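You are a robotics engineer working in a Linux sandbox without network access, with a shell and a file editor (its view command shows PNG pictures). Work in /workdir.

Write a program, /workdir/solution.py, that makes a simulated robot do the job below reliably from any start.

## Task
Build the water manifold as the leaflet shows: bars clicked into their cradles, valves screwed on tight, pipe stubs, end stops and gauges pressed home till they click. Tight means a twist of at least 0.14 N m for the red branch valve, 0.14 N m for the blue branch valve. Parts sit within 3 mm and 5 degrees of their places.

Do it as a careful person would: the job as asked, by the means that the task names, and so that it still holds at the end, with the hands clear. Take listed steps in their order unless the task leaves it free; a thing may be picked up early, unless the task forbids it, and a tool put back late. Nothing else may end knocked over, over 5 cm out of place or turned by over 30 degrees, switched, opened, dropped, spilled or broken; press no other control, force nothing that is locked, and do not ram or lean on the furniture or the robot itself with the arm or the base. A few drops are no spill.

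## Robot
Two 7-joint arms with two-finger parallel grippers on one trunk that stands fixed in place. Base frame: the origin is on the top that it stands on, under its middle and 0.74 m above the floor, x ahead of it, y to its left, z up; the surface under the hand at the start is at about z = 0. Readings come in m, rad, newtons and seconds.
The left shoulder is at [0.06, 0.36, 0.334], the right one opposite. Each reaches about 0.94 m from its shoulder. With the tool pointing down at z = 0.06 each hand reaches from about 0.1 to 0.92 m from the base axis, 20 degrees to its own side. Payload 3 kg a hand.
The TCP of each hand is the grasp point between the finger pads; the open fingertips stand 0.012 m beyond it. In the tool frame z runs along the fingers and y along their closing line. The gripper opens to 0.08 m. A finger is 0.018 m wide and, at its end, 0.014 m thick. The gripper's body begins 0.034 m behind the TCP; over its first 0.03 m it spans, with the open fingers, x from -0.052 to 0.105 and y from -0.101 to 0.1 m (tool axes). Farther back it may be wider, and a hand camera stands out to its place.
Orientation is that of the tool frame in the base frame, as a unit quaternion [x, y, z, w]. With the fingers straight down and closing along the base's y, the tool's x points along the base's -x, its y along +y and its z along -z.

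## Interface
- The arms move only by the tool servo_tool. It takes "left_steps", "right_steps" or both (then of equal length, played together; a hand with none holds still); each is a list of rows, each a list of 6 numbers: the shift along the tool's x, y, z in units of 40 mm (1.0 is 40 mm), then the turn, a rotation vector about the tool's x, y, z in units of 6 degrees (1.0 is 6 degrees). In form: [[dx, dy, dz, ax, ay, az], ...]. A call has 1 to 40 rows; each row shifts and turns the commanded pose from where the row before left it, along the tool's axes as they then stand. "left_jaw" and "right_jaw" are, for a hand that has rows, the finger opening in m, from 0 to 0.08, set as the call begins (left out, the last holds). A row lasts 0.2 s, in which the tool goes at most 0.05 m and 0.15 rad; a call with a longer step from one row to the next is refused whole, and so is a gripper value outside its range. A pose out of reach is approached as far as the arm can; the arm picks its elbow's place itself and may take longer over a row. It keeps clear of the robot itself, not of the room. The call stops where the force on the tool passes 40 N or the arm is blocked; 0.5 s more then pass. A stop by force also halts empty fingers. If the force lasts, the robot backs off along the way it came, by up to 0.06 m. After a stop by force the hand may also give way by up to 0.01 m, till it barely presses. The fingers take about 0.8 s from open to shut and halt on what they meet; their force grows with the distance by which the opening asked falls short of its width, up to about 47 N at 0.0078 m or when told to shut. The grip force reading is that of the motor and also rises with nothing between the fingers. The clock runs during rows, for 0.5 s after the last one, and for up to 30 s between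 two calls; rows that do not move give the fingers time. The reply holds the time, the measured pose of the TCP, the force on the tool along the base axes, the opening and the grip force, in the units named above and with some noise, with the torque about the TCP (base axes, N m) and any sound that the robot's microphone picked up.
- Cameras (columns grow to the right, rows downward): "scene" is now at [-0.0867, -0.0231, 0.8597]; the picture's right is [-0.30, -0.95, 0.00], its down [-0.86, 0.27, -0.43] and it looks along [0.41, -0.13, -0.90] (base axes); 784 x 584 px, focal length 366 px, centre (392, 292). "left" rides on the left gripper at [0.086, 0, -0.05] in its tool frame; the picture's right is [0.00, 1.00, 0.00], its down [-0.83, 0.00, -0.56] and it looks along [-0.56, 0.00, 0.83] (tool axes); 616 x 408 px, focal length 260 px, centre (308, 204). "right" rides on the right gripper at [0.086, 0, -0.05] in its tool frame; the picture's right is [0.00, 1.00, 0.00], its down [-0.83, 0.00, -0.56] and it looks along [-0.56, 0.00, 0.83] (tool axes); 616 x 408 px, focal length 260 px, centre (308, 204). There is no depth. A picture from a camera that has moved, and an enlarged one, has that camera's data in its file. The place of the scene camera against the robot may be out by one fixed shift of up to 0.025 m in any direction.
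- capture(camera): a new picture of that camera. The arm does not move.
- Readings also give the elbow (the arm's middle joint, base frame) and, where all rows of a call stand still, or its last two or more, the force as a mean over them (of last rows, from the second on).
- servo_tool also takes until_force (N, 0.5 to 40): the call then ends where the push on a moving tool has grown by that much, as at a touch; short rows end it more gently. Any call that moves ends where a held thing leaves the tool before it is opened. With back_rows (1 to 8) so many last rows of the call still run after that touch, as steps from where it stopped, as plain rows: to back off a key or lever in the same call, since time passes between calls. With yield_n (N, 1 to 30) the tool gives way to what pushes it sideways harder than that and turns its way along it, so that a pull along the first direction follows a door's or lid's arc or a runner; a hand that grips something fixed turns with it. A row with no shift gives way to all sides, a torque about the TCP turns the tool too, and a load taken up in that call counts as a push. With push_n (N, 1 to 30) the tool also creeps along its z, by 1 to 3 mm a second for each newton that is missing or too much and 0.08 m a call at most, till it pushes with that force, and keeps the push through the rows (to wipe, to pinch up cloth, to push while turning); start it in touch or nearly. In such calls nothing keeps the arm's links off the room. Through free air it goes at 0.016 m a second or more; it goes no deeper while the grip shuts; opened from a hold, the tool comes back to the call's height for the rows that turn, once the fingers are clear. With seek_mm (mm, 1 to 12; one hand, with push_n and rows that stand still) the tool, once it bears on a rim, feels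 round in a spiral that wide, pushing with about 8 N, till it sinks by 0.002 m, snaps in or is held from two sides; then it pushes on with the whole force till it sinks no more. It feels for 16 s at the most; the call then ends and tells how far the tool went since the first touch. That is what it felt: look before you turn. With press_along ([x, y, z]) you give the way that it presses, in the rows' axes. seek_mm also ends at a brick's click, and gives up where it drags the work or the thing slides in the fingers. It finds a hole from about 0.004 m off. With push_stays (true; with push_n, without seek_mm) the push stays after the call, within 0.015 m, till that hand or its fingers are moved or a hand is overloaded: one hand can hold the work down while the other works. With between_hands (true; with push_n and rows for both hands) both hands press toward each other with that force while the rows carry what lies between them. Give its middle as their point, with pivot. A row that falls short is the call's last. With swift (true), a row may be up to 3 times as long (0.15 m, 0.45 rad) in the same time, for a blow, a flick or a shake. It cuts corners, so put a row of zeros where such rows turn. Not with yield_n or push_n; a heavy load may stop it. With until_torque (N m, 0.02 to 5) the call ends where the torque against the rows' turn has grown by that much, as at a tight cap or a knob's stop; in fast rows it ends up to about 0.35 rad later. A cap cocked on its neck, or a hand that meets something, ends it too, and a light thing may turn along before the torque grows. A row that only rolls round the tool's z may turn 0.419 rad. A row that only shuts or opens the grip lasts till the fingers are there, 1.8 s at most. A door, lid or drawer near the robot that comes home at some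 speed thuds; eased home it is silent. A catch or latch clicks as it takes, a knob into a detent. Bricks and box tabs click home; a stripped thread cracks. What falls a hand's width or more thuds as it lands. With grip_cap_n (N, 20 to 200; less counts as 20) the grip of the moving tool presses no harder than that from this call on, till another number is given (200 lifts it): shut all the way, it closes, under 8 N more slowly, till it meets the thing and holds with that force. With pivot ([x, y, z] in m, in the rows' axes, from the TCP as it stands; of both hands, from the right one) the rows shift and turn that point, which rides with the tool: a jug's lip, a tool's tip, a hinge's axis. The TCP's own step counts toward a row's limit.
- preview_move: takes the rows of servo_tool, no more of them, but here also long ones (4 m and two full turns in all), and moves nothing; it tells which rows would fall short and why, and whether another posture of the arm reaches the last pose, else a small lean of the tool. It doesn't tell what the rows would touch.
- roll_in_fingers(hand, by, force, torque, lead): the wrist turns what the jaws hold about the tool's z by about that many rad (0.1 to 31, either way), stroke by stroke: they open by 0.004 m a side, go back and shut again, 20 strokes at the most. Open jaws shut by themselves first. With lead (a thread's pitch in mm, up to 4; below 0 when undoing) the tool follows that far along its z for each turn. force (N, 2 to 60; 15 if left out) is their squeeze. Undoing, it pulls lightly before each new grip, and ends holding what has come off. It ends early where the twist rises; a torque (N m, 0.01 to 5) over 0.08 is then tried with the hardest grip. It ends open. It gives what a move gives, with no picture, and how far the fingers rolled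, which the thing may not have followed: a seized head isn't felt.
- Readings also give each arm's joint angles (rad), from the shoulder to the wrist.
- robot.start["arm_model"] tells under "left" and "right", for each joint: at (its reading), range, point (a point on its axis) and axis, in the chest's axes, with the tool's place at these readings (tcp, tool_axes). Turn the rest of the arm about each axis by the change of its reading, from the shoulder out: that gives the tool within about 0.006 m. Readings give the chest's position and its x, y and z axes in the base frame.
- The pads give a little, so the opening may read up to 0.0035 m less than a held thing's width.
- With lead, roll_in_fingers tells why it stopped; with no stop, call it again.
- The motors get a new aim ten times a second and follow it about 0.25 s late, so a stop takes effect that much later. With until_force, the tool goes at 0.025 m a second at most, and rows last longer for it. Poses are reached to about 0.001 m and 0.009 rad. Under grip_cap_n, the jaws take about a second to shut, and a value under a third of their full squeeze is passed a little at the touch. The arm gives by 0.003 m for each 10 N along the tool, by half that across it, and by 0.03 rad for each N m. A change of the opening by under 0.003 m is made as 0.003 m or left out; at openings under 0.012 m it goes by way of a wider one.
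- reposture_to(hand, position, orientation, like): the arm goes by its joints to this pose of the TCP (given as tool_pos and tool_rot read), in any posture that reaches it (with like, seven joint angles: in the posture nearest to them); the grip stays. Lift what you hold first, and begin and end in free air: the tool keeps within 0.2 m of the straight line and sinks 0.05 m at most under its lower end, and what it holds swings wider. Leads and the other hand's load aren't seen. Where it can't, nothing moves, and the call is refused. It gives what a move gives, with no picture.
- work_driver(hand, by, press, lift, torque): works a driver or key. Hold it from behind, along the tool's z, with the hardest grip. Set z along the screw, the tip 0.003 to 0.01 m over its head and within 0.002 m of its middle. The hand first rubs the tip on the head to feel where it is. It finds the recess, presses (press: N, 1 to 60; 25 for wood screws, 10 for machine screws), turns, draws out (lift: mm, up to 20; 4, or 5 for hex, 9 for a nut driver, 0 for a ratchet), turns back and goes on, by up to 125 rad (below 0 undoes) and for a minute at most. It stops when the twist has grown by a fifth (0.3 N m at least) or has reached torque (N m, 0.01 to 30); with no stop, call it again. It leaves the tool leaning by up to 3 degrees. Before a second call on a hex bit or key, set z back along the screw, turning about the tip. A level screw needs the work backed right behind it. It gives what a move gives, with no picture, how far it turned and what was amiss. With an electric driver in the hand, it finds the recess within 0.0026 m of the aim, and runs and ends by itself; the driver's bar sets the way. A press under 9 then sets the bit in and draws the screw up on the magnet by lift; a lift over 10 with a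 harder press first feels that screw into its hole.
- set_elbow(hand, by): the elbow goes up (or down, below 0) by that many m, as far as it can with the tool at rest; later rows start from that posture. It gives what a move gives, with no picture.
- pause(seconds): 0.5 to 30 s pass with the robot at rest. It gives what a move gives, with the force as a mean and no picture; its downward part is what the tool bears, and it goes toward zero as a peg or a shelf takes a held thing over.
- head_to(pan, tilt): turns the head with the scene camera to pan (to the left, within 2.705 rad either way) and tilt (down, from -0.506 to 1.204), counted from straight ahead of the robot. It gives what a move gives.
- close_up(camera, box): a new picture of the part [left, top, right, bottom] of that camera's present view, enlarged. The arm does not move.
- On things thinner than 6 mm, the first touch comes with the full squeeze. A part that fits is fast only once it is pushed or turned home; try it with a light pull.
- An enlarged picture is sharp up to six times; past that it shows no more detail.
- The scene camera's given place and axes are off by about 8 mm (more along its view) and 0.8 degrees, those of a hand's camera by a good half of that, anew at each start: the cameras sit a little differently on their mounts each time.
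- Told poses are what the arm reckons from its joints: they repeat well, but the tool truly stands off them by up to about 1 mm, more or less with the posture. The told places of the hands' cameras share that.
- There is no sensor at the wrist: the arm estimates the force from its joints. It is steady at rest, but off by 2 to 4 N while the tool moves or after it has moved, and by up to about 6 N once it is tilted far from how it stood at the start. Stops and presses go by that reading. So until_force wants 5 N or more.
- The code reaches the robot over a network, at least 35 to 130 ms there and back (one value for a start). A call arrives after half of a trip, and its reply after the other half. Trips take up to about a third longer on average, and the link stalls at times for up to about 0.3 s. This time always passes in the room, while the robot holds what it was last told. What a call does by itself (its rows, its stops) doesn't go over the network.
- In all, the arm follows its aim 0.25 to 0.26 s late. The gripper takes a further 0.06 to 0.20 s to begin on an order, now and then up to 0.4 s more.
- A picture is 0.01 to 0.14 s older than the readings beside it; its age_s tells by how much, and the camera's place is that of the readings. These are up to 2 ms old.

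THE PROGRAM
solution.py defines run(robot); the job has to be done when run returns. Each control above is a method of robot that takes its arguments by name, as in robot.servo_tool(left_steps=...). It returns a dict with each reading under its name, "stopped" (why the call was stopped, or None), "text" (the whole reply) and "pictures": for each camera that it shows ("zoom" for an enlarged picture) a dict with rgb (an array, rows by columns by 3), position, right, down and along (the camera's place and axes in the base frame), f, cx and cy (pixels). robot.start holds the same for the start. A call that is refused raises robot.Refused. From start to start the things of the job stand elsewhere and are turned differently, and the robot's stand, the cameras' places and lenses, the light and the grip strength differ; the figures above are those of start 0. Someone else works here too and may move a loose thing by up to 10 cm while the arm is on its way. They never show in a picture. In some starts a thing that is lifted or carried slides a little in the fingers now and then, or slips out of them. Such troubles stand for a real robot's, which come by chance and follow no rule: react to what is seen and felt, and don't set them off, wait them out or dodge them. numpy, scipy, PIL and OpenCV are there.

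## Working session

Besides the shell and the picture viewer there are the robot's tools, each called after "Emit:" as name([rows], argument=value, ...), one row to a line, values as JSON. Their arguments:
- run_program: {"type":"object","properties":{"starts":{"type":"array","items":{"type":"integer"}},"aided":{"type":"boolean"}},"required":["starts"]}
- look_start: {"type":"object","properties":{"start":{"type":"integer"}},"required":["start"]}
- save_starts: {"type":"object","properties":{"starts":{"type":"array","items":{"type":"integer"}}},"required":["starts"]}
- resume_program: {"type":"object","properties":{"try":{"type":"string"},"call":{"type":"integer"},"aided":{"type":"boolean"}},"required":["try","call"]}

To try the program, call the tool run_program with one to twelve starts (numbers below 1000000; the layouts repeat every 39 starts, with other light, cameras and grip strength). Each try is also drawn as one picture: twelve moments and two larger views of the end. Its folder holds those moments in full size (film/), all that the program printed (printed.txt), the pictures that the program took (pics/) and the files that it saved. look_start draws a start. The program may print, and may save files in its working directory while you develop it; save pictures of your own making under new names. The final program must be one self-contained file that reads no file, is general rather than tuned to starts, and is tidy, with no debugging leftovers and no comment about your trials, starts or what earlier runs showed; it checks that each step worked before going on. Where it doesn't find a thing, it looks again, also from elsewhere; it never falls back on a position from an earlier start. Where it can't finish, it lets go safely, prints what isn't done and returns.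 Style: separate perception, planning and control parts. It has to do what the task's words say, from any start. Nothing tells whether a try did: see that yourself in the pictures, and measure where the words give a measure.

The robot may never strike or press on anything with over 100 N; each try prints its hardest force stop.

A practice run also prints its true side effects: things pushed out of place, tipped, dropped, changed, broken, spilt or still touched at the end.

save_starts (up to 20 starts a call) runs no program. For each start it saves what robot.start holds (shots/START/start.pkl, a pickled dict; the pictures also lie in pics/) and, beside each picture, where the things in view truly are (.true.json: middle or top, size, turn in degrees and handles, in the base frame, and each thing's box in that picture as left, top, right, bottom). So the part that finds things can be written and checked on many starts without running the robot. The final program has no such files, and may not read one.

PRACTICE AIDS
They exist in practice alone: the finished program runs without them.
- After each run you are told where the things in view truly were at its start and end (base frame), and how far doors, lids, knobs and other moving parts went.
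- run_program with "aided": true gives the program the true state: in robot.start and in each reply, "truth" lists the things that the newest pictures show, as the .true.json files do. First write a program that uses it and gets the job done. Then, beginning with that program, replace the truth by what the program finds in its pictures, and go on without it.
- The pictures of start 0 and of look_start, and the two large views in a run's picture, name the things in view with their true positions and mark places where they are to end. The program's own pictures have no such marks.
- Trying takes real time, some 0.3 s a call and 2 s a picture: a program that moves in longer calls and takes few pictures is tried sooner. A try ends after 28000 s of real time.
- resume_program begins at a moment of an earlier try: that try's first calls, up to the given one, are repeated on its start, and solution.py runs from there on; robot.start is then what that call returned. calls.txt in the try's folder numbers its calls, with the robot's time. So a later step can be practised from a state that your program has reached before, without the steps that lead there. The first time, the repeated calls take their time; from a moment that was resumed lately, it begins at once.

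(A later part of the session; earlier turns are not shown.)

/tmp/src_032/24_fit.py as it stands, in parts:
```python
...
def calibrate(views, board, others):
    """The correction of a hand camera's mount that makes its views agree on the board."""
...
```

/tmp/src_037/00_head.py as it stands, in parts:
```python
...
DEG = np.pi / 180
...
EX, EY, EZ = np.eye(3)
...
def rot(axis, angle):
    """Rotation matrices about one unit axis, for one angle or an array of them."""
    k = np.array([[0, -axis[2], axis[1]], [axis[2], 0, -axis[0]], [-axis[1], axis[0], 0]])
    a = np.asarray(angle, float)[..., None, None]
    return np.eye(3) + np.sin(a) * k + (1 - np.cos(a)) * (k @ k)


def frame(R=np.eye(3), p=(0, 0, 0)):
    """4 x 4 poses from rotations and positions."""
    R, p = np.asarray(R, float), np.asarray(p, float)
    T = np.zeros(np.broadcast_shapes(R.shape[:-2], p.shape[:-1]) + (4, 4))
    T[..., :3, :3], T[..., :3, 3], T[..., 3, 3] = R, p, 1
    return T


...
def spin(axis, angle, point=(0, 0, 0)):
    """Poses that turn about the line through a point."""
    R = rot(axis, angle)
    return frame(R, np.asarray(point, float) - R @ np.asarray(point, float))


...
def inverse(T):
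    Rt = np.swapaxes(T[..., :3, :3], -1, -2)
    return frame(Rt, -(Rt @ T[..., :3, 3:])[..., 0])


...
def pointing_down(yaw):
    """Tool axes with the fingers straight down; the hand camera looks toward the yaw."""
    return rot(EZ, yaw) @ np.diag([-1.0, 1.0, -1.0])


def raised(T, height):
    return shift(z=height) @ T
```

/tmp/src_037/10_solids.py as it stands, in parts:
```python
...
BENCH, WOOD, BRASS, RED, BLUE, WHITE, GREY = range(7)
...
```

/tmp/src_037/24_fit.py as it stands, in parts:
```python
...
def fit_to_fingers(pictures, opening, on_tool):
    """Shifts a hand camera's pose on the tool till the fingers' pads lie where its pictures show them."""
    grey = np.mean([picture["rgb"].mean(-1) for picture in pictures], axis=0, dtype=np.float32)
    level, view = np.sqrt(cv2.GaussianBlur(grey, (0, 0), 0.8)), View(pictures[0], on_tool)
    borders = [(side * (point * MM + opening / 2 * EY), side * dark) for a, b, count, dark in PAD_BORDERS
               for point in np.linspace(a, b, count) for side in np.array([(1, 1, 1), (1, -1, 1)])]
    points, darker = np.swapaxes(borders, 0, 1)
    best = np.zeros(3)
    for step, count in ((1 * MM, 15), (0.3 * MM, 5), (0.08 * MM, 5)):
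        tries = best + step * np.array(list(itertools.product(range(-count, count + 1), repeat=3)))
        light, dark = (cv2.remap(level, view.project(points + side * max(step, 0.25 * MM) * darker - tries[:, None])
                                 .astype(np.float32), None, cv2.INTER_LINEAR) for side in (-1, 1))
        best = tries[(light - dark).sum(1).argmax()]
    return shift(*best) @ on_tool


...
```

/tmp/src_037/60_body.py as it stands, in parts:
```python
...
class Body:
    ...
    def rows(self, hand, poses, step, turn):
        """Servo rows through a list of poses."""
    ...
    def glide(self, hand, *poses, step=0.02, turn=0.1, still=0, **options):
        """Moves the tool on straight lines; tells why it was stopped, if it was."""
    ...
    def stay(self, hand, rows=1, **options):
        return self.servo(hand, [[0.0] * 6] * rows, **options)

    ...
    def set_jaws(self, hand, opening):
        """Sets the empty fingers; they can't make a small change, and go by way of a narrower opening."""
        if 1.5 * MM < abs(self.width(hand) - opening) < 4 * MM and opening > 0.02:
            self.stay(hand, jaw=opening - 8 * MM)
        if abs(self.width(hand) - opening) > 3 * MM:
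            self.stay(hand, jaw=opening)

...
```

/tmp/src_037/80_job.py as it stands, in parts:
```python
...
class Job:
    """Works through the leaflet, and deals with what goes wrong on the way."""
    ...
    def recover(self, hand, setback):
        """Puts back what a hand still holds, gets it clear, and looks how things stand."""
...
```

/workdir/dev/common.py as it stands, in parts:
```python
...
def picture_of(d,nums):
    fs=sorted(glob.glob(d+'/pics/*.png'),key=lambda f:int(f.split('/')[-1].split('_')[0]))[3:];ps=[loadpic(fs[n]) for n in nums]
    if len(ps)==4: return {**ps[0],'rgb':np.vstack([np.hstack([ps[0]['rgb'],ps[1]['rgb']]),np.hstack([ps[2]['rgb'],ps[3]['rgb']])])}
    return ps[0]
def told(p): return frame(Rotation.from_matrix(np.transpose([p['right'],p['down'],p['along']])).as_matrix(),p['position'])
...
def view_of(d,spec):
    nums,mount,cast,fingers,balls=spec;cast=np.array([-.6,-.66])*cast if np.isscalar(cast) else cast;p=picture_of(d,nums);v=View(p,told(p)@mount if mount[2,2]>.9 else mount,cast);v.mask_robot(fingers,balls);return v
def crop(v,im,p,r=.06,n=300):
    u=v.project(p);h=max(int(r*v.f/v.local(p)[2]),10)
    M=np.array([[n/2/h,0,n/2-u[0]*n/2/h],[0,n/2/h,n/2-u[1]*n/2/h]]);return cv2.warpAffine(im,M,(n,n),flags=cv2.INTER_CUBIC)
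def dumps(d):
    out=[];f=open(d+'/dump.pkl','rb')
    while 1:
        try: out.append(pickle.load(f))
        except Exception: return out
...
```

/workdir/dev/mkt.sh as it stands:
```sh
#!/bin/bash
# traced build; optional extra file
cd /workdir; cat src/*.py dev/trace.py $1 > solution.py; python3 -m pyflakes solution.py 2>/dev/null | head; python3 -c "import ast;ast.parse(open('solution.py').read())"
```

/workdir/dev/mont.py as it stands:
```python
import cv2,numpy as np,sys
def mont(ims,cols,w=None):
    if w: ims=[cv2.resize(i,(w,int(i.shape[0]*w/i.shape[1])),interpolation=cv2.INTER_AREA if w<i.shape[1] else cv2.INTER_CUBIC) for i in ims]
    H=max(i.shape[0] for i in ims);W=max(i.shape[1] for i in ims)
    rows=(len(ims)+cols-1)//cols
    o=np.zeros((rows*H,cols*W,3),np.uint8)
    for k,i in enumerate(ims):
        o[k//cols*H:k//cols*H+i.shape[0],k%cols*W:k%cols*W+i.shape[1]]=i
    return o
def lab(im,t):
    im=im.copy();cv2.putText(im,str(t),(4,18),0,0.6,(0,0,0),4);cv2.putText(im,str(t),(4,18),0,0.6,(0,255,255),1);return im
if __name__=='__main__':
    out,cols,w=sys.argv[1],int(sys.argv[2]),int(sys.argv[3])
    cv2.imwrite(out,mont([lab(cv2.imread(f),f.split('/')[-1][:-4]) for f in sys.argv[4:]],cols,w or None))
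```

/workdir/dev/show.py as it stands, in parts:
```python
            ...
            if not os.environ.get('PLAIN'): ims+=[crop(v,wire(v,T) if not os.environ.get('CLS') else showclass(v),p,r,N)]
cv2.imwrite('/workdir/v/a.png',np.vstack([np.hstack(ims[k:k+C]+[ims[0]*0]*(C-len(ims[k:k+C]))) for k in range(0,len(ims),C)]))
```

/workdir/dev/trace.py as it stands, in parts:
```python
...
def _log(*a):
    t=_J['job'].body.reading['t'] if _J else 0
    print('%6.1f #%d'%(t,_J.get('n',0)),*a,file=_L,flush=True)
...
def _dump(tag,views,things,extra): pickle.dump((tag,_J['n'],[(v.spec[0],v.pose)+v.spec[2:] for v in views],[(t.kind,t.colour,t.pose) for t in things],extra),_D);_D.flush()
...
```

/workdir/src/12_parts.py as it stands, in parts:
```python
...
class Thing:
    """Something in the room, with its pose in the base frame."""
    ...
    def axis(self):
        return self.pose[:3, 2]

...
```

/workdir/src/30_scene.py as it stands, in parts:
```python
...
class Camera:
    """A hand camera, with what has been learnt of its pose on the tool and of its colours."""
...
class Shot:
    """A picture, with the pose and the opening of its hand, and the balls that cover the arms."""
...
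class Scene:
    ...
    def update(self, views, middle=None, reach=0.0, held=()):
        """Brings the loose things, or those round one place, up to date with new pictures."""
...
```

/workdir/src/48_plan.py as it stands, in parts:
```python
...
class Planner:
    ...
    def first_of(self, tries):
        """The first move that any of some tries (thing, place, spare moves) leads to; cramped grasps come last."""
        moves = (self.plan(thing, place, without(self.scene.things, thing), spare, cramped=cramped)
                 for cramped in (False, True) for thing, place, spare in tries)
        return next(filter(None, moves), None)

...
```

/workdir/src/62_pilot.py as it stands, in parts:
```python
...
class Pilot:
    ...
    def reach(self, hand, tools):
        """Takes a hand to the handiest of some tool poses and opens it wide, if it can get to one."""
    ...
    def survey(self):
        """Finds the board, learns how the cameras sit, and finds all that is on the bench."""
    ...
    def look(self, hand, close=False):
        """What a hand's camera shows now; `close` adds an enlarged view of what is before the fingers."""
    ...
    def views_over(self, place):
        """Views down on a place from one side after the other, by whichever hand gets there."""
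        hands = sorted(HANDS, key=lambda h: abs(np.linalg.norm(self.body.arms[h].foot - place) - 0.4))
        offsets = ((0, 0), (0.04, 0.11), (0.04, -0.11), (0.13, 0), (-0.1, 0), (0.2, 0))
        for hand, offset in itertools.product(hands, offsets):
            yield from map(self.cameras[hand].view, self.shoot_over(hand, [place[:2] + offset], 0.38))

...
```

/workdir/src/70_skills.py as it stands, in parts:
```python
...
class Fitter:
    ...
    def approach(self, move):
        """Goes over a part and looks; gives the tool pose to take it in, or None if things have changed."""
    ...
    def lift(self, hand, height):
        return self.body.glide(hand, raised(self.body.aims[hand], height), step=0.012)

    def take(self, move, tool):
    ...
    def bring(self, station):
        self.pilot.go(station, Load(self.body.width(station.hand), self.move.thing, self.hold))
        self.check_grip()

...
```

```bash
cd /workdir && cat > dev/x_drop.py <<'E'


def _work(self):
    self.pilot.survey();rng=np.random.default_rng(1);f=self.fitter;sc=self.scene
    for k,thing in enumerate([t for t in sc.loose if t.kind=='end stop']+[t for t in sc.loose if t.kind=='gauge'][:1]):
        try:
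            move=thing in sc.loose and self.planner.first_of([(thing,None,1)])
            if not move or move.way!='carry': continue
            tool=f.approach(move)
            if tool is None: continue
            f.take(move,tool);f.bring(move.drop);h=move.hand
            self.body.glide(h,raised(self.body.aims[h],[.02,.08,.05,.11,.05][k])@spin(EY,[45,25,40,30,35][k]*DEG),still=1)
            self.body.stay(h,jaw=.07);f.move=None;where=move.target[:3,3];f.lift(h,.05)
            views=list(itertools.islice(self.pilot.views_over(where),3));before=list(sc.loose)
            sc.update(views,where,.22)
            new=[t for t in sc.loose if t not in before and np.linalg.norm(t.middle-where)<.3]
            if not new: _log('NOT FOUND');continue
            t=new[0];_dump('far',views,sc.things,(t.kind,t.pose))
            for yaw in rng.uniform(0,2)+np.arange(3)*2.1:
                tools=frame(pointing_down(yaw+np.array([0,.3,-.3]))@rot(EY,rng.choice([0,0,40,-25])*DEG),t.middle+.075*EZ)
                if self.pilot.reach(h,tools):
                    self.body.set_jaws(h,.038);_dump('near',self.pilot.look(h,close=True),sc.things,(t.kind,t.pose))
        except Setback as e: self.recover(move.hand,e)
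Job.work=_work
E
bash dev/mkt.sh dev/x_drop.py
```

```text
(no output)
```

Emit:
run_program(starts=[0,3,6,14,19,26,40,47])

```text
start 0: the program ran to its end; ended at 54 s after 50 calls; force stops 0; side effects: none; picture: runs/039_start0/film.png
truly, at the start (base frame, m): hot manifold bar middle [0.15, 0.171, 0.02], turned -107.0 degrees; red branch valve middle [0.371, 0.022, 0.014], turned -170.0 degrees; long red pipe stub middle [0.374, 0.219, 0.055], turned -76.0 degrees; pressure gauge middle [0.522, -0.159, 0.02], turned -81.0 degrees; red branch valve middle [0.259, 0.068, 0.029], turned -90.0 degrees; short red pipe stub middle [0.388, 0.16, 0.04], turned -76.0 degrees; end stop middle [0.476, 0.183, 0.013], turned -71.0 degrees; red branch valve middle [0.334, 0.294, 0.014], turned -5.0 degrees; short red pipe stub middle [0.402, 0.102, 0.04], turned -76.0 degrees; end stop middle [0.592, 0.208, 0.013], turned -99.0 degrees; cold manifold bar middle [0.302, -0.477, 0.02], turned -72.0 degrees; blue branch valve middle [0.143, -0.232, 0.014], turned -10.0 degrees; short blue pipe stub middle [0.423, -0.42, 0.04], turned -92.0 degrees; end stop middle [0.498, -0.392, 0.013], turned -95.0 degrees; blue branch valve middle [0.587, -0.538, 0.014], turned 129.0 degrees; short blue pipe stub middle [0.422, -0.48, 0.04], turned -92.0 degrees
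truly, at the end (base frame, m): hot manifold bar middle [0.15, 0.171, 0.02], turned -107.0 degrees; red branch valve middle [0.371, 0.022, 0.014], turned -170.0 degrees; long red pipe stub middle [0.374, 0.219, 0.055], turned -76.0 degrees; pressure gauge middle [0.522, -0.159, 0.02], turned -81.0 degrees; red branch valve middle [0.259, 0.068, 0.029], turned -90.0 degrees; short red pipe stub middle [0.388, 0.16, 0.04], turned -76.0 degrees; end stop middle [0.476, 0.183, 0.013], turned -71.0 degrees; red branch valve middle [0.334, 0.294, 0.014], turned -5.0 degrees; short red pipe stub middle [0.402, 0.102, 0.04], turned -76.0 degrees; end stop middle [0.592, 0.208, 0.013], turned -99.0 degrees; cold manifold bar middle [0.302, -0.477, 0.02], turned -72.0 degrees; blue branch valve middle [0.143, -0.232, 0.014], turned -10.0 degrees; short blue pipe stub middle [0.423, -0.42, 0.04], turned -92.0 degrees; end stop middle [0.498, -0.392, 0.013], turned -95.0 degrees; blue branch valve middle [0.587, -0.538, 0.014], turned 129.0 degrees; short blue pipe stub middle [0.422, -0.48, 0.04], turned -92.0 degrees
CRASH TypeError("View.__init__() missing 1 required positional argument: 'cast'")
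Not done:

start 3: the program ran to its end; ended at 84 s after 74 calls; force stops 0; side effects: none; picture: runs/039_start3/film.png
truly, at the start (base frame, m): hot manifold bar middle [0.238, 0.089, 0.02], turned -93.0 degrees; red branch valve middle [0.071, -0.112, 0.014], turned -44.0 degrees; long red pipe stub middle [0.396, 0.157, 0.055], turned -87.0 degrees; pressure gauge middle [0.295, -0.083, 0.02], turned -146.0 degrees; red branch valve middle [0.321, 0.014, 0.014], turned 107.0 degrees; short red pipe stub middle [0.399, 0.098, 0.04], turned -87.0 degrees; end stop middle [0.549, 0.063, 0.013], turned -84.0 degrees; red branch valve middle [0.411, 0.242, 0.014], turned 167.0 degrees; short red pipe stub middle [0.402, 0.038, 0.04], turned -87.0 degrees; end stop middle [0.477, 0.087, 0.013], turned -94.0 degrees; cold manifold bar middle [0.138, -0.609, 0.014], turned 131.0 degrees; blue branch valve middle [0.375, -0.423, 0.014], turned -8.0 degrees; short blue pipe stub middle [0.393, -0.547, 0.04], turned -96.0 degrees; end stop middle [0.48, -0.503, 0.013], turned -59.0 degrees; blue branch valve middle [0.624, -0.517, 0.014], turned 65.0 degrees; short blue pipe stub middle [0.387, -0.607, 0.04], turned -96.0 degrees
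truly, at the end (base frame, m): hot manifold bar middle [0.238, 0.089, 0.02], turned -93.0 degrees; red branch valve middle [0.071, -0.112, 0.014], turned -44.0 degrees; long red pipe stub middle [0.396, 0.157, 0.055], turned -87.0 degrees; pressure gauge middle [0.295, -0.083, 0.02], turned -146.0 degrees; red branch valve middle [0.321, 0.014, 0.014], turned 107.0 degrees; short red pipe stub middle [0.399, 0.098, 0.04], turned -87.0 degrees; end stop middle [0.549, 0.063, 0.013], turned -84.0 degrees; red branch valve middle [0.411, 0.242, 0.014], turned 167.0 degrees; short red pipe stub middle [0.402, 0.038, 0.04], turned -87.0 degrees; end stop middle [0.477, 0.087, 0.013], turned -94.0 degrees; cold manifold bar middle [0.138, -0.609, 0.014], turned 131.0 degrees; blue branch valve middle [0.375, -0.423, 0.014], turned -8.0 degrees; short blue pipe stub middle [0.393, -0.547, 0.04], turned -96.0 degrees; end stop middle [0.48, -0.503, 0.013], turned -59.0 degrees; blue branch valve middle [0.624, -0.517, 0.014], turned 65.0 degrees; short blue pipe stub middle [0.387, -0.607, 0.04], turned -96.0 degrees
CRASH TypeError("View.__init__() missing 1 required positional argument: 'cast'")
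Not done:

start 6: the program ran to its end; ended at 52 s after 50 calls; force stops 0; side effects: none; picture: runs/039_start6/film.png
truly, at the start (base frame, m): hot manifold bar middle [0.117, 0.06, 0.02], turned -77.0 degrees; red branch valve middle [0.471, 0.108, 0.014], turned -38.0 degrees; long red pipe stub middle [0.38, 0.276, 0.055], turned -91.0 degrees; pressure gauge middle [0.321, 0.02, 0.02], turned -147.0 degrees; red branch valve middle [0.271, 0.1, 0.029], turned -57.0 degrees; short red pipe stub middle [0.379, 0.216, 0.04], turned -91.0 degrees; end stop middle [0.478, 0.048, 0.013], turned -93.0 degrees; red branch valve middle [0.277, 0.275, 0.014], turned 106.0 degrees; short red pipe stub middle [0.378, 0.156, 0.04], turned -91.0 degrees; end stop middle [0.479, 0.214, 0.013], turned -55.0 degrees; blue branch valve middle [0.301, -0.327, 0.014], turned 44.0 degrees; short blue pipe stub middle [0.406, -0.373, 0.04], turned -90.0 degrees; end stop middle [0.485, -0.31, 0.013], turned -68.0 degrees; blue branch valve middle [0.633, -0.516, 0.014], turned 87.0 degrees; short blue pipe stub middle [0.406, -0.433, 0.04], turned -90.0 degrees; end stop middle [0.548, -0.412, 0.013], turned -102.0 degrees
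truly, at the end (base frame, m): hot manifold bar middle [0.117, 0.06, 0.02], turned -77.0 degrees; red branch valve middle [0.471, 0.108, 0.014], turned -38.0 degrees; long red pipe stub middle [0.38, 0.276, 0.055], turned -91.0 degrees; pressure gauge middle [0.321, 0.02, 0.02], turned -147.0 degrees; red branch valve middle [0.271, 0.1, 0.029], turned -57.0 degrees; short red pipe stub middle [0.379, 0.216, 0.04], turned -91.0 degrees; end stop middle [0.478, 0.048, 0.013], turned -93.0 degrees; red branch valve middle [0.277, 0.275, 0.014], turned 106.0 degrees; short red pipe stub middle [0.378, 0.156, 0.04], turned -91.0 degrees; end stop middle [0.479, 0.214, 0.013], turned -55.0 degrees; cold manifold bar middle [0.216, -0.504, 0.014], turned 98.0 degrees; blue branch valve middle [0.301, -0.327, 0.014], turned 44.0 degrees; short blue pipe stub middle [0.406, -0.373, 0.04], turned -90.0 degrees; end stop middle [0.485, -0.31, 0.013], turned -68.0 degrees; blue branch valve middle [0.633, -0.516, 0.014], turned 87.0 degrees; short blue pipe stub middle [0.406, -0.433, 0.04], turned -90.0 degrees
CRASH TypeError("View.__init__() missing 1 required positional argument: 'cast'")
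Not done:

start 14: the program ran to its end; ended at 51 s after 50 calls; force stops 0; side effects: none; picture: runs/039_start14/film.png
truly, at the start (base frame, m): hot manifold bar middle [0.169, 0.142, 0.02], turned -59.0 degrees; red branch valve middle [0.481, -0.13, 0.014], turned -162.0 degrees; long red pipe stub middle [0.414, 0.223, 0.055], turned -103.0 degrees; pressure gauge middle [0.208, -0.021, 0.02], turned -160.0 degrees; red branch valve middle [0.309, 0.108, 0.029], turned -102.0 degrees; short red pipe stub middle [0.401, 0.164, 0.04], turned -103.0 degrees; end stop middle [0.482, 0.154, 0.013], turned -96.0 degrees; red branch valve middle [0.438, 0.33, 0.014], turned -178.0 degrees; short red pipe stub middle [0.387, 0.106, 0.04], turned -103.0 degrees; end stop middle [0.58, 0.231, 0.013], turned -75.0 degrees; cold manifold bar middle [0.182, -0.507, 0.014], turned 73.0 degrees; blue branch valve middle [0.497, -0.314, 0.014], turned -93.0 degrees; short blue pipe stub middle [0.355, -0.37, 0.04], turned -80.0 degrees; end stop middle [0.443, -0.272, 0.013], turned -95.0 degrees; blue branch valve middle [0.278, -0.61, 0.014], turned -84.0 degrees; short blue pipe stub middle [0.365, -0.429, 0.04], turned -80.0 degrees
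truly, at the end (base frame, m): hot manifold bar middle [0.169, 0.142, 0.02], turned -59.0 degrees; red branch valve middle [0.481, -0.13, 0.014], turned -162.0 degrees; long red pipe stub middle [0.414, 0.223, 0.055], turned -103.0 degrees; pressure gauge middle [0.208, -0.021, 0.02], turned -160.0 degrees; red branch valve middle [0.309, 0.108, 0.029], turned -102.0 degrees; short red pipe stub middle [0.401, 0.164, 0.04], turned -103.0 degrees; end stop middle [0.482, 0.154, 0.013], turned -96.0 degrees; red branch valve middle [0.438, 0.33, 0.014], turned -178.0 degrees; short red pipe stub middle [0.387, 0.106, 0.04], turned -103.0 degrees; end stop middle [0.58, 0.231, 0.013], turned -75.0 degrees; cold manifold bar middle [0.182, -0.507, 0.014], turned 73.0 degrees; blue branch valve middle [0.497, -0.314, 0.014], turned -93.0 degrees; short blue pipe stub middle [0.355, -0.37, 0.04], turned -80.0 degrees; end stop middle [0.443, -0.272, 0.013], turned -95.0 degrees; blue branch valve middle [0.278, -0.61, 0.014], turned -84.0 degrees; short blue pipe stub middle [0.365, -0.429, 0.04], turned -80.0 degrees
CRASH TypeError("View.__init__() missing 1 required positional argument: 'cast'")
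Not done:

start 19: the program ran to its end; ended at 60 s after 58 calls; force stops 0; side effects: none; picture: runs/039_start19/film.png
truly, at the start (base frame, m): hot manifold bar middle [0.235, 0.367, 0.02], turned -92.0 degrees; red branch valve middle [0.074, 0.142, 0.014], turned 142.0 degrees; long red pipe stub middle [0.396, 0.423, 0.055], turned -83.0 degrees; pressure gauge middle [0.468, 0.155, 0.02], turned 41.0 degrees; red branch valve middle [0.334, 0.314, 0.029], turned -84.0 degrees; short red pipe stub middle [0.403, 0.363, 0.04], turned -83.0 degrees; end stop middle [0.438, 0.234, 0.013], turned -106.0 degrees; red branch valve middle [0.618, 0.411, 0.014], turned 104.0 degrees; short red pipe stub middle [0.41, 0.303, 0.04], turned -83.0 degrees; end stop middle [0.543, 0.416, 0.013], turned -53.0 degrees; cold manifold bar middle [0.217, -0.24, 0.014], turned -14.0 degrees; blue branch valve middle [0.46, -0.016, 0.014], turned 53.0 degrees; short blue pipe stub middle [0.397, -0.189, 0.04], turned -85.0 degrees; end stop middle [0.472, -0.12, 0.013], turned -106.0 degrees; blue branch valve middle [0.517, -0.462, 0.014], turned -171.0 degrees; short blue pipe stub middle [0.403, -0.249, 0.04], turned -85.0 degrees
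truly, at the end (base frame, m): hot manifold bar middle [0.235, 0.367, 0.02], turned -92.0 degrees; red branch valve middle [0.074, 0.142, 0.014], turned 142.0 degrees; long red pipe stub middle [0.396, 0.423, 0.055], turned -83.0 degrees; pressure gauge middle [0.468, 0.155, 0.02], turned 41.0 degrees; red branch valve middle [0.334, 0.314, 0.029], turned -84.0 degrees; short red pipe stub middle [0.403, 0.363, 0.04], turned -83.0 degrees; end stop middle [0.438, 0.234, 0.013], turned -106.0 degrees; red branch valve middle [0.618, 0.411, 0.014], turned 104.0 degrees; short red pipe stub middle [0.41, 0.303, 0.04], turned -83.0 degrees; end stop middle [0.543, 0.416, 0.013], turned -53.0 degrees; cold manifold bar middle [0.217, -0.24, 0.014], turned -14.0 degrees; blue branch valve middle [0.46, -0.016, 0.014], turned 53.0 degrees; short blue pipe stub middle [0.397, -0.189, 0.04], turned -85.0 degrees; end stop middle [0.472, -0.12, 0.013], turned -106.0 degrees; blue branch valve middle [0.517, -0.462, 0.014], turned -171.0 degrees; short blue pipe stub middle [0.403, -0.249, 0.04], turned -85.0 degrees
CRASH TypeError("View.__init__() missing 1 required positional argument: 'cast'")
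Not done:

start 26: the program ran to its end; ended at 62 s after 54 calls; force stops 0; side effects: none; picture: runs/039_start26/film.png
truly, at the start (base frame, m): hot manifold bar middle [0.085, 0.047, 0.02], turned -86.0 degrees; red branch valve middle [0.306, -0.027, 0.014], turned -14.0 degrees; long red pipe stub middle [0.301, 0.202, 0.055], turned -115.0 degrees; pressure gauge middle [0.407, -0.086, 0.02], turned 1.0 degrees; red branch valve middle [0.208, -0.014, 0.029], turned -80.0 degrees; short red pipe stub middle [0.275, 0.148, 0.04], turned -115.0 degrees; end stop middle [0.366, 0.043, 0.013], turned -107.0 degrees; red branch valve middle [0.537, 0.151, 0.014], turned 40.0 degrees; short red pipe stub middle [0.25, 0.094, 0.04], turned -115.0 degrees; end stop middle [0.453, 0.103, 0.013], turned -129.0 degrees; blue branch valve middle [0.418, -0.221, 0.014], turned -67.0 degrees; short blue pipe stub middle [0.331, -0.467, 0.04], turned -101.0 degrees; end stop middle [0.32, -0.394, 0.013], turned -118.0 degrees; blue branch valve middle [0.345, -0.668, 0.014], turned -169.0 degrees; short blue pipe stub middle [0.32, -0.525, 0.04], turned -101.0 degrees; end stop middle [0.426, -0.421, 0.013], turned -63.0 degrees
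truly, at the end (base frame, m): hot manifold bar middle [0.085, 0.047, 0.02], turned -86.0 degrees; red branch valve middle [0.306, -0.027, 0.014], turned -14.0 degrees; long red pipe stub middle [0.301, 0.202, 0.055], turned -115.0 degrees; pressure gauge middle [0.407, -0.086, 0.02], turned 1.0 degrees; red branch valve middle [0.208, -0.014, 0.029], turned -80.0 degrees; short red pipe stub middle [0.275, 0.148, 0.04], turned -115.0 degrees; end stop middle [0.366, 0.043, 0.013], turned -107.0 degrees; red branch valve middle [0.537, 0.151, 0.014], turned 40.0 degrees; short red pipe stub middle [0.25, 0.094, 0.04], turned -115.0 degrees; end stop middle [0.453, 0.103, 0.013], turned -129.0 degrees; cold manifold bar middle [0.143, -0.5, 0.014], turned 28.0 degrees; blue branch valve middle [0.418, -0.221, 0.014], turned -67.0 degrees; short blue pipe stub middle [0.331, -0.467, 0.04], turned -101.0 degrees; end stop middle [0.32, -0.394, 0.013], turned -118.0 degrees; blue branch valve middle [0.345, -0.668, 0.014], turned -169.0 degrees; short blue pipe stub middle [0.32, -0.525, 0.04], turned -101.0 degrees
CRASH TypeError("View.__init__() missing 1 required positional argument: 'cast'")
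Not done:

start 40: the program ran to its end; ended at 76 s after 70 calls; force stops 0; side effects: none; picture: runs/039_start40/film.png
truly, at the start (base frame, m): hot manifold bar middle [0.201, 0.101, 0.02], turned -70.0 degrees; red branch valve middle [0.451, -0.119, 0.014], turned -170.0 degrees; long red pipe stub middle [0.417, 0.123, 0.055], turned -88.0 degrees; pressure gauge middle [0.473, -0.224, 0.02], turned -148.0 degrees; red branch valve middle [0.332, 0.077, 0.029], turned -80.0 degrees; short red pipe stub middle [0.419, 0.063, 0.04], turned -88.0 degrees; end stop middle [0.53, 0.004, 0.013], turned -111.0 degrees; red branch valve middle [0.686, 0.063, 0.014], turned 63.0 degrees; short red pipe stub middle [0.421, 0.003, 0.04], turned -88.0 degrees; end stop middle [0.53, 0.146, 0.013], turned -115.0 degrees; cold manifold bar middle [0.111, -0.482, 0.014], turned -173.0 degrees; blue branch valve middle [0.439, -0.374, 0.014], turned 72.0 degrees; short blue pipe stub middle [0.34, -0.445, 0.04], turned -97.0 degrees; end stop middle [0.436, -0.455, 0.013], turned -71.0 degrees; blue branch valve middle [0.478, -0.615, 0.014], turned 142.0 degrees; short blue pipe stub middle [0.333, -0.504, 0.04], turned -97.0 degrees
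truly, at the end (base frame, m): hot manifold bar middle [0.201, 0.101, 0.02], turned -70.0 degrees; red branch valve middle [0.451, -0.119, 0.014], turned -170.0 degrees; long red pipe stub middle [0.417, 0.123, 0.055], turned -88.0 degrees; pressure gauge middle [0.473, -0.224, 0.02], turned -148.0 degrees; red branch valve middle [0.332, 0.077, 0.029], turned -80.0 degrees; short red pipe stub middle [0.419, 0.063, 0.04], turned -88.0 degrees; end stop middle [0.53, 0.004, 0.013], turned -111.0 degrees; red branch valve middle [0.686, 0.063, 0.014], turned 63.0 degrees; short red pipe stub middle [0.421, 0.003, 0.04], turned -88.0 degrees; end stop middle [0.53, 0.146, 0.013], turned -115.0 degrees; cold manifold bar middle [0.111, -0.482, 0.014], turned -173.0 degrees; blue branch valve middle [0.439, -0.374, 0.014], turned 72.0 degrees; short blue pipe stub middle [0.34, -0.445, 0.04], turned -97.0 degrees; end stop middle [0.436, -0.455, 0.013], turned -71.0 degrees; blue branch valve middle [0.478, -0.615, 0.014], turned 142.0 degrees; short blue pipe stub middle [0.333, -0.504, 0.04], turned -97.0 degrees
CRASH TypeError("View.__init__() missing 1 required positional argument: 'cast'")
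Not done:

start 47: the program ran to its end; ended at 58 s after 52 calls; force stops 0; side effects: none; picture: runs/039_start47/film.png
truly, at the start (base frame, m): hot manifold bar middle [0.155, 0.055, 0.02], turned -75.0 degrees; red branch valve middle [0.254, -0.038, 0.014], turned 170.0 degrees; long red pipe stub middle [0.416, 0.088, 0.055], turned -90.0 degrees; pressure gauge middle [0.457, -0.171, 0.02], turned -97.0 degrees; red branch valve middle [0.307, 0.056, 0.029], turned -93.0 degrees; short red pipe stub middle [0.416, 0.028, 0.04], turned -90.0 degrees; end stop middle [0.504, 0.041, 0.013], turned -105.0 degrees; red branch valve middle [0.319, 0.142, 0.014], turned -172.0 degrees; short red pipe stub middle [0.415, -0.032, 0.04], turned -90.0 degrees; end stop middle [0.442, 0.171, 0.013], turned -122.0 degrees; cold manifold bar middle [0.108, -0.484, 0.014], turned 177.0 degrees; blue branch valve middle [0.425, -0.38, 0.014], turned -103.0 degrees; short blue pipe stub middle [0.382, -0.503, 0.04], turned -89.0 degrees; end stop middle [0.448, -0.459, 0.013], turned -117.0 degrees; blue branch valve middle [0.696, -0.59, 0.014], turned -49.0 degrees; short blue pipe stub middle [0.383, -0.563, 0.04], turned -89.0 degrees
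truly, at the end (base frame, m): hot manifold bar middle [0.155, 0.055, 0.02], turned -75.0 degrees; red branch valve middle [0.254, -0.038, 0.014], turned 170.0 degrees; long red pipe stub middle [0.416, 0.088, 0.055], turned -90.0 degrees; pressure gauge middle [0.457, -0.171, 0.02], turned -97.0 degrees; red branch valve middle [0.307, 0.056, 0.029], turned -93.0 degrees; short red pipe stub middle [0.416, 0.028, 0.04], turned -90.0 degrees; end stop middle [0.504, 0.041, 0.013], turned -105.0 degrees; red branch valve middle [0.319, 0.142, 0.014], turned -172.0 degrees; short red pipe stub middle [0.415, -0.032, 0.04], turned -90.0 degrees; end stop middle [0.442, 0.171, 0.013], turned -122.0 degrees; cold manifold bar middle [0.108, -0.484, 0.014], turned 177.0 degrees; blue branch valve middle [0.425, -0.38, 0.014], turned -103.0 degrees; short blue pipe stub middle [0.382, -0.503, 0.04], turned -89.0 degrees; end stop middle [0.448, -0.459, 0.013], turned -117.0 degrees; blue branch valve middle [0.696, -0.59, 0.014], turned -49.0 degrees; short blue pipe stub middle [0.383, -0.563, 0.04], turned -89.0 degrees
CRASH TypeError("View.__init__() missing 1 required positional argument: 'cast'")
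Not done:
```

```bash
cd /workdir && sed -i 's/View(pictures\[0\], on_tool)/View(pictures[0], on_tool, (0, 0))/' src/24_fit.py && grep -n "View(" src/*.py && cat > dev/t_x.py <<'E'
from common import *
d='/workdir/runs/037_start43';rec=dumps(d)[0];specs=rec[2];print(rec[0],rec[1],len(specs))
start=pickle.load(open('/workdir/shots/4/start.pkl','rb'));tool0=frame(Rotation.from_quat(start['left_tool_rot']).as_matrix(),start['left_tool_pos'])
cam=Camera(start['pictures']['left'],tool0);far=[]
for s in specs[:4]:
    p=picture_of(d,s[0]);far.append(Shot(p,told(p)@inverse(cam.on_tool),.08,s[4]))
board=[Thing(*t) for t in rec[3] if t[0]=='board'][0]
v=cam.calibrate(far,[],board);print(cam.cast,cam.on_tool[:3,3],len(v))
E
python3 dev/t_x.py && bash dev/mkt.sh dev/x_drop.py
```

```text
src/24_fit.py:137:    level, view = np.sqrt(cv2.GaussianBlur(grey, (0, 0), 0.8)), View(pictures[0], on_tool, (0, 0))
src/30_scene.py:15:        view = View(shot.picture, shot.tool @ self.on_tool, self.cast)
update 101 9
[-0.048  0.023] [ 0.085  0.005 -0.049] 4
```

Emit:
run_program(starts=[0,6,14,19,40,47])

```text
start 0: the program ran to its end; ended at 522 s after 416 calls; force stops 0; side effects: none; picture: runs/040_start0/film.png
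truly, at the start (base frame, m): hot manifold bar middle [0.15, 0.171, 0.02], turned -107.0 degrees; red branch valve middle [0.371, 0.022, 0.014], turned -170.0 degrees; long red pipe stub middle [0.374, 0.219, 0.055], turned -76.0 degrees; pressure gauge middle [0.522, -0.159, 0.02], turned -81.0 degrees; red branch valve middle [0.259, 0.068, 0.029], turned -90.0 degrees; short red pipe stub middle [0.388, 0.16, 0.04], turned -76.0 degrees; end stop middle [0.476, 0.183, 0.013], turned -71.0 degrees; red branch valve middle [0.334, 0.294, 0.014], turned -5.0 degrees; short red pipe stub middle [0.402, 0.102, 0.04], turned -76.0 degrees; end stop middle [0.592, 0.208, 0.013], turned -99.0 degrees; cold manifold bar middle [0.302, -0.477, 0.02], turned -72.0 degrees; blue branch valve middle [0.143, -0.232, 0.014], turned -10.0 degrees; short blue pipe stub middle [0.423, -0.42, 0.04], turned -92.0 degrees; end stop middle [0.498, -0.392, 0.013], turned -95.0 degrees; blue branch valve middle [0.587, -0.538, 0.014], turned 129.0 degrees; short blue pipe stub middle [0.422, -0.48, 0.04], turned -92.0 degrees
truly, at the end (base frame, m): 
Not done:

start 6: the program ran to its end; ended at 471 s after 375 calls; force stops 0; side effects: none; picture: runs/040_start6/film.png
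truly, at the start (base frame, m): hot manifold bar middle [0.117, 0.06, 0.02], turned -77.0 degrees; red branch valve middle [0.471, 0.108, 0.014], turned -38.0 degrees; long red pipe stub middle [0.38, 0.276, 0.055], turned -91.0 degrees; pressure gauge middle [0.321, 0.02, 0.02], turned -147.0 degrees; red branch valve middle [0.271, 0.1, 0.029], turned -57.0 degrees; short red pipe stub middle [0.379, 0.216, 0.04], turned -91.0 degrees; end stop middle [0.478, 0.048, 0.013], turned -93.0 degrees; red branch valve middle [0.277, 0.275, 0.014], turned 106.0 degrees; short red pipe stub middle [0.378, 0.156, 0.04], turned -91.0 degrees; end stop middle [0.479, 0.214, 0.013], turned -55.0 degrees; blue branch valve middle [0.301, -0.327, 0.014], turned 44.0 degrees; short blue pipe stub middle [0.406, -0.373, 0.04], turned -90.0 degrees; end stop middle [0.485, -0.31, 0.013], turned -68.0 degrees; blue branch valve middle [0.633, -0.516, 0.014], turned 87.0 degrees; short blue pipe stub middle [0.406, -0.433, 0.04], turned -90.0 degrees; end stop middle [0.548, -0.412, 0.013], turned -102.0 degrees
truly, at the end (base frame, m): hot manifold bar middle [0.117, 0.06, 0.02], turned -77.0 degrees; red branch valve middle [0.471, 0.108, 0.014], turned -38.0 degrees; long red pipe stub middle [0.38, 0.276, 0.055], turned -91.0 degrees; pressure gauge middle [0.562, 0.138, 0.02], turned 123.0 degrees; red branch valve middle [0.271, 0.1, 0.029], turned -57.0 degrees; short red pipe stub middle [0.379, 0.216, 0.04], turned -91.0 degrees; end stop middle [0.473, 0.32, 0.012], turned -131.0 degrees; red branch valve middle [0.277, 0.275, 0.014], turned 106.0 degrees; short red pipe stub middle [0.378, 0.156, 0.04], turned -91.0 degrees; end stop middle [0.599, 0.415, 0.012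], turned 117.0 degrees; cold manifold bar middle [0.216, -0.504, 0.014], turned 98.0 degrees; blue branch valve middle [0.301, -0.327, 0.014], turned 44.0 degrees; short blue pipe stub middle [0.406, -0.373, 0.04], turned -90.0 degrees; end stop middle [0.296, -0.672, 0.012], turned -89.0 degrees; blue branch valve middle [0.633, -0.516, 0.014], turned 87.0 degrees; short blue pipe stub middle [0.406, -0.433, 0.04], turned -90.0 degrees
Not done:

start 14: the program ran to its end; ended at 496 s after 400 calls; force stops 0; side effects: none; picture: runs/040_start14/film.png
truly, at the start (base frame, m): hot manifold bar middle [0.169, 0.142, 0.02], turned -59.0 degrees; red branch valve middle [0.481, -0.13, 0.014], turned -162.0 degrees; long red pipe stub middle [0.414, 0.223, 0.055], turned -103.0 degrees; pressure gauge middle [0.208, -0.021, 0.02], turned -160.0 degrees; red branch valve middle [0.309, 0.108, 0.029], turned -102.0 degrees; short red pipe stub middle [0.401, 0.164, 0.04], turned -103.0 degrees; end stop middle [0.482, 0.154, 0.013], turned -96.0 degrees; red branch valve middle [0.438, 0.33, 0.014], turned -178.0 degrees; short red pipe stub middle [0.387, 0.106, 0.04], turned -103.0 degrees; end stop middle [0.58, 0.231, 0.013], turned -75.0 degrees; cold manifold bar middle [0.182, -0.507, 0.014], turned 73.0 degrees; blue branch valve middle [0.497, -0.314, 0.014], turned -93.0 degrees; short blue pipe stub middle [0.355, -0.37, 0.04], turned -80.0 degrees; end stop middle [0.443, -0.272, 0.013], turned -95.0 degrees; blue branch valve middle [0.278, -0.61, 0.014], turned -84.0 degrees; short blue pipe stub middle [0.365, -0.429, 0.04], turned -80.0 degrees
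truly, at the end (base frame, m): hot manifold bar middle [0.169, 0.142, 0.02], turned -59.0 degrees; red branch valve middle [0.481, -0.13, 0.014], turned -162.0 degrees; long red pipe stub middle [0.414, 0.223, 0.055], turned -103.0 degrees; pressure gauge middle [0.577, -0.491, 0.02], turned -36.0 degrees; red branch valve middle [0.309, 0.108, 0.029], turned -102.0 degrees; short red pipe stub middle [0.401, 0.164, 0.04], turned -103.0 degrees; end stop middle [0.486, 0.372, 0.012], turned -85.0 degrees; red branch valve middle [0.438, 0.33, 0.014], turned -178.0 degrees; short red pipe stub middle [0.387, 0.106, 0.04], turned -103.0 degrees; end stop middle [0.573, 0.291, 0.013], turned -81.0 degrees; cold manifold bar middle [0.182, -0.507, 0.014], turned 73.0 degrees; blue branch valve middle [0.497, -0.314, 0.014], turned -93.0 degrees; short blue pipe stub middle [0.355, -0.37, 0.04], turned -80.0 degrees; end stop middle [0.366, -0.774, 0.012], turned 29.0 degrees; blue branch valve middle [0.278, -0.61, 0.014], turned -84.0 degrees; short blue pipe stub middle [0.365, -0.429, 0.04], turned -80.0 degrees
Not done:

start 19: the program ran to its end; ended at 451 s after 367 calls; force stops 0; side effects: none; picture: runs/040_start19/film.png
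truly, at the start (base frame, m): hot manifold bar middle [0.235, 0.367, 0.02], turned -92.0 degrees; red branch valve middle [0.074, 0.142, 0.014], turned 142.0 degrees; long red pipe stub middle [0.396, 0.423, 0.055], turned -83.0 degrees; pressure gauge middle [0.468, 0.155, 0.02], turned 41.0 degrees; red branch valve middle [0.334, 0.314, 0.029], turned -84.0 degrees; short red pipe stub middle [0.403, 0.363, 0.04], turned -83.0 degrees; end stop middle [0.438, 0.234, 0.013], turned -106.0 degrees; red branch valve middle [0.618, 0.411, 0.014], turned 104.0 degrees; short red pipe stub middle [0.41, 0.303, 0.04], turned -83.0 degrees; end stop middle [0.543, 0.416, 0.013], turned -53.0 degrees; cold manifold bar middle [0.217, -0.24, 0.014], turned -14.0 degrees; blue branch valve middle [0.46, -0.016, 0.014], turned 53.0 degrees; short blue pipe stub middle [0.397, -0.189, 0.04], turned -85.0 degrees; end stop middle [0.472, -0.12, 0.013], turned -106.0 degrees; blue branch valve middle [0.517, -0.462, 0.014], turned -171.0 degrees; short blue pipe stub middle [0.403, -0.249, 0.04], turned -85.0 degrees
truly, at the end (base frame, m): hot manifold bar middle [0.235, 0.367, 0.02], turned -92.0 degrees; red branch valve middle [0.074, 0.142, 0.014], turned 142.0 degrees; long red pipe stub middle [0.396, 0.423, 0.055], turned -83.0 degrees; pressure gauge middle [0.468, 0.155, 0.02], turned 41.0 degrees; red branch valve middle [0.334, 0.314, 0.029], turned -84.0 degrees; short red pipe stub middle [0.403, 0.363, 0.04], turned -83.0 degrees; end stop middle [0.455, 0.527, 0.012], turned -90.0 degrees; red branch valve middle [0.618, 0.411, 0.014], turned 104.0 degrees; short red pipe stub middle [0.41, 0.303, 0.04], turned -83.0 degrees; end stop middle [0.455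, 0.435, 0.013], turned -55.0 degrees; cold manifold bar middle [0.217, -0.24, 0.014], turned -14.0 degrees; blue branch valve middle [0.46, -0.016, 0.014], turned 53.0 degrees; short blue pipe stub middle [0.397, -0.189, 0.04], turned -85.0 degrees; end stop middle [0.614, -0.185, 0.012], turned 56.0 degrees; blue branch valve middle [0.517, -0.462, 0.014], turned -171.0 degrees; short blue pipe stub middle [0.402, -0.249, 0.04], turned -85.0 degrees
Not done:

start 40: the program ran to its end; ended at 498 s after 409 calls; force stops 0; side effects: none; picture: runs/040_start40/film.png
truly, at the start (base frame, m): hot manifold bar middle [0.201, 0.101, 0.02], turned -70.0 degrees; red branch valve middle [0.451, -0.119, 0.014], turned -170.0 degrees; long red pipe stub middle [0.417, 0.123, 0.055], turned -88.0 degrees; pressure gauge middle [0.473, -0.224, 0.02], turned -148.0 degrees; red branch valve middle [0.332, 0.077, 0.029], turned -80.0 degrees; short red pipe stub middle [0.419, 0.063, 0.04], turned -88.0 degrees; end stop middle [0.53, 0.004, 0.013], turned -111.0 degrees; red branch valve middle [0.686, 0.063, 0.014], turned 63.0 degrees; short red pipe stub middle [0.421, 0.003, 0.04], turned -88.0 degrees; end stop middle [0.53, 0.146, 0.013], turned -115.0 degrees; cold manifold bar middle [0.111, -0.482, 0.014], turned -173.0 degrees; blue branch valve middle [0.439, -0.374, 0.014], turned 72.0 degrees; short blue pipe stub middle [0.34, -0.445, 0.04], turned -97.0 degrees; end stop middle [0.436, -0.455, 0.013], turned -71.0 degrees; blue branch valve middle [0.478, -0.615, 0.014], turned 142.0 degrees; short blue pipe stub middle [0.333, -0.504, 0.04], turned -97.0 degrees
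truly, at the end (base frame, m): 
Not done:

start 47: the program ran to its end; ended at 460 s after 377 calls; force stops 0; side effects: none; picture: runs/040_start47/film.png
truly, at the start (base frame, m): hot manifold bar middle [0.155, 0.055, 0.02], turned -75.0 degrees; red branch valve middle [0.254, -0.038, 0.014], turned 170.0 degrees; long red pipe stub middle [0.416, 0.088, 0.055], turned -90.0 degrees; pressure gauge middle [0.457, -0.171, 0.02], turned -97.0 degrees; red branch valve middle [0.307, 0.056, 0.029], turned -93.0 degrees; short red pipe stub middle [0.416, 0.028, 0.04], turned -90.0 degrees; end stop middle [0.504, 0.041, 0.013], turned -105.0 degrees; red branch valve middle [0.319, 0.142, 0.014], turned -172.0 degrees; short red pipe stub middle [0.415, -0.032, 0.04], turned -90.0 degrees; end stop middle [0.442, 0.171, 0.013], turned -122.0 degrees; cold manifold bar middle [0.108, -0.484, 0.014], turned 177.0 degrees; blue branch valve middle [0.425, -0.38, 0.014], turned -103.0 degrees; short blue pipe stub middle [0.382, -0.503, 0.04], turned -89.0 degrees; end stop middle [0.448, -0.459, 0.013], turned -117.0 degrees; blue branch valve middle [0.696, -0.59, 0.014], turned -49.0 degrees; short blue pipe stub middle [0.383, -0.563, 0.04], turned -89.0 degrees
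truly, at the end (base frame, m): hot manifold bar middle [0.155, 0.055, 0.02], turned -75.0 degrees; red branch valve middle [0.254, -0.038, 0.014], turned 170.0 degrees; long red pipe stub middle [0.416, 0.088, 0.055], turned -90.0 degrees; pressure gauge middle [0.457, -0.171, 0.02], turned -97.0 degrees; red branch valve middle [0.307, 0.056, 0.029], turned -93.0 degrees; short red pipe stub middle [0.416, 0.028, 0.04], turned -90.0 degrees; end stop middle [0.432, 0.297, 0.012], turned 82.0 degrees; red branch valve middle [0.319, 0.142, 0.014], turned -172.0 degrees; short red pipe stub middle [0.415, -0.032, 0.04], turned -90.0 degrees; end stop middle [0.522, 0.229, 0.012], turned -115.0 degrees; cold manifold bar middle [0.108, -0.484, 0.014], turned 177.0 degrees; blue branch valve middle [0.425, -0.38, 0.014], turned -103.0 degrees; short blue pipe stub middle [0.382, -0.503, 0.04], turned -89.0 degrees; end stop middle [0.227, -0.768, 0.012], turned 30.0 degrees; blue branch valve middle [0.696, -0.59, 0.014], turned -49.0 degrees; short blue pipe stub middle [0.383, -0.563, 0.04], turned -89.0 degrees
Not done:
```

```bash
cd /workdir && grep -h -E "survey|NOT FOUND|CRASH|SETBACK" runs/040_start*/log.txt | cut -c1-140; cat > dev/es_data.py <<'E'
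from common import *
data=[];rows=[]
for d in sorted(glob.glob('/workdir/runs/040_start*')):
    for tag,n,specs,things,extra in dumps(d):
        if tag=='far': data.append(dict(d=d,n=n,kind=extra[0],pose=extra[1],things=things,far=specs,near=[]))
        if tag=='near': data[-1]['near'].append(specs)
pickle.dump(data,open('/workdir/v/es_data.pkl','wb'))
for k,e in enumerate(data):
    t=Thing(e['kind'],BRASS,e['pose']);vs=[view_of(e['d'],s) for s in e['far'][:3]+[x[1] for x in e['near'][:2]]]
    ims=[crop(v,np.ascontiguousarray(v.rgb[...,::-1]),t.middle,.03,110) for v in vs];ims+=[ims[0]*0]*(5-len(ims));im=np.hstack(ims)
    cv2.putText(im,'%d z%.1f'%(k,t.axis[2]),(2,12),0,.45,(255,255,255));rows.append(im)
rows+=[rows[0]*0]*(-len(rows)%3);cv2.imwrite('/workdir/v/a.png',np.vstack([np.hstack(rows[k:k+3]) for k in range(0,len(rows),3)]))
E
python3 dev/es_data.py
```

```text
  94.4 #95 survey 22 missing {} board [315.1, -149.4, 0.0] [[88.0, -3.2, -47.6], [85.8, -0.8, -47.8]]
  91.5 #94 survey 22 missing {} board [315.2, -149.9, 0.0] [[85.2, 2.8, -44.1], [93.6, -2.6, -56.5]]
 102.7 #104 survey 22 missing {} board [315.0, 50.2, 0.0] [[93.0, 2.2, -52.1], [87.7, -2.9, -53.1]]
 221.6 #179 SETBACK left the fingers missed the end stop w 0.0381
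 116.2 #115 survey 22 missing {} board [315.2, -250.3, 0.0] [[88.4, -4.2, -52.5], [88.1, 3.4, -61.1]]
  87.5 #92 survey 22 missing {} board [315.1, -249.6, 0.0] [[80.9, 1.0, -44.5], [83.1, -2.4, -51.2]]
 451.6 #375 NOT FOUND
  94.0 #95 survey 22 missing {} board [314.8, -150.2, -0.0] [[90.9, 2.5, -55.8], [82.1, -4.1, -47.1]]
 461.3 #372 NOT FOUND
```

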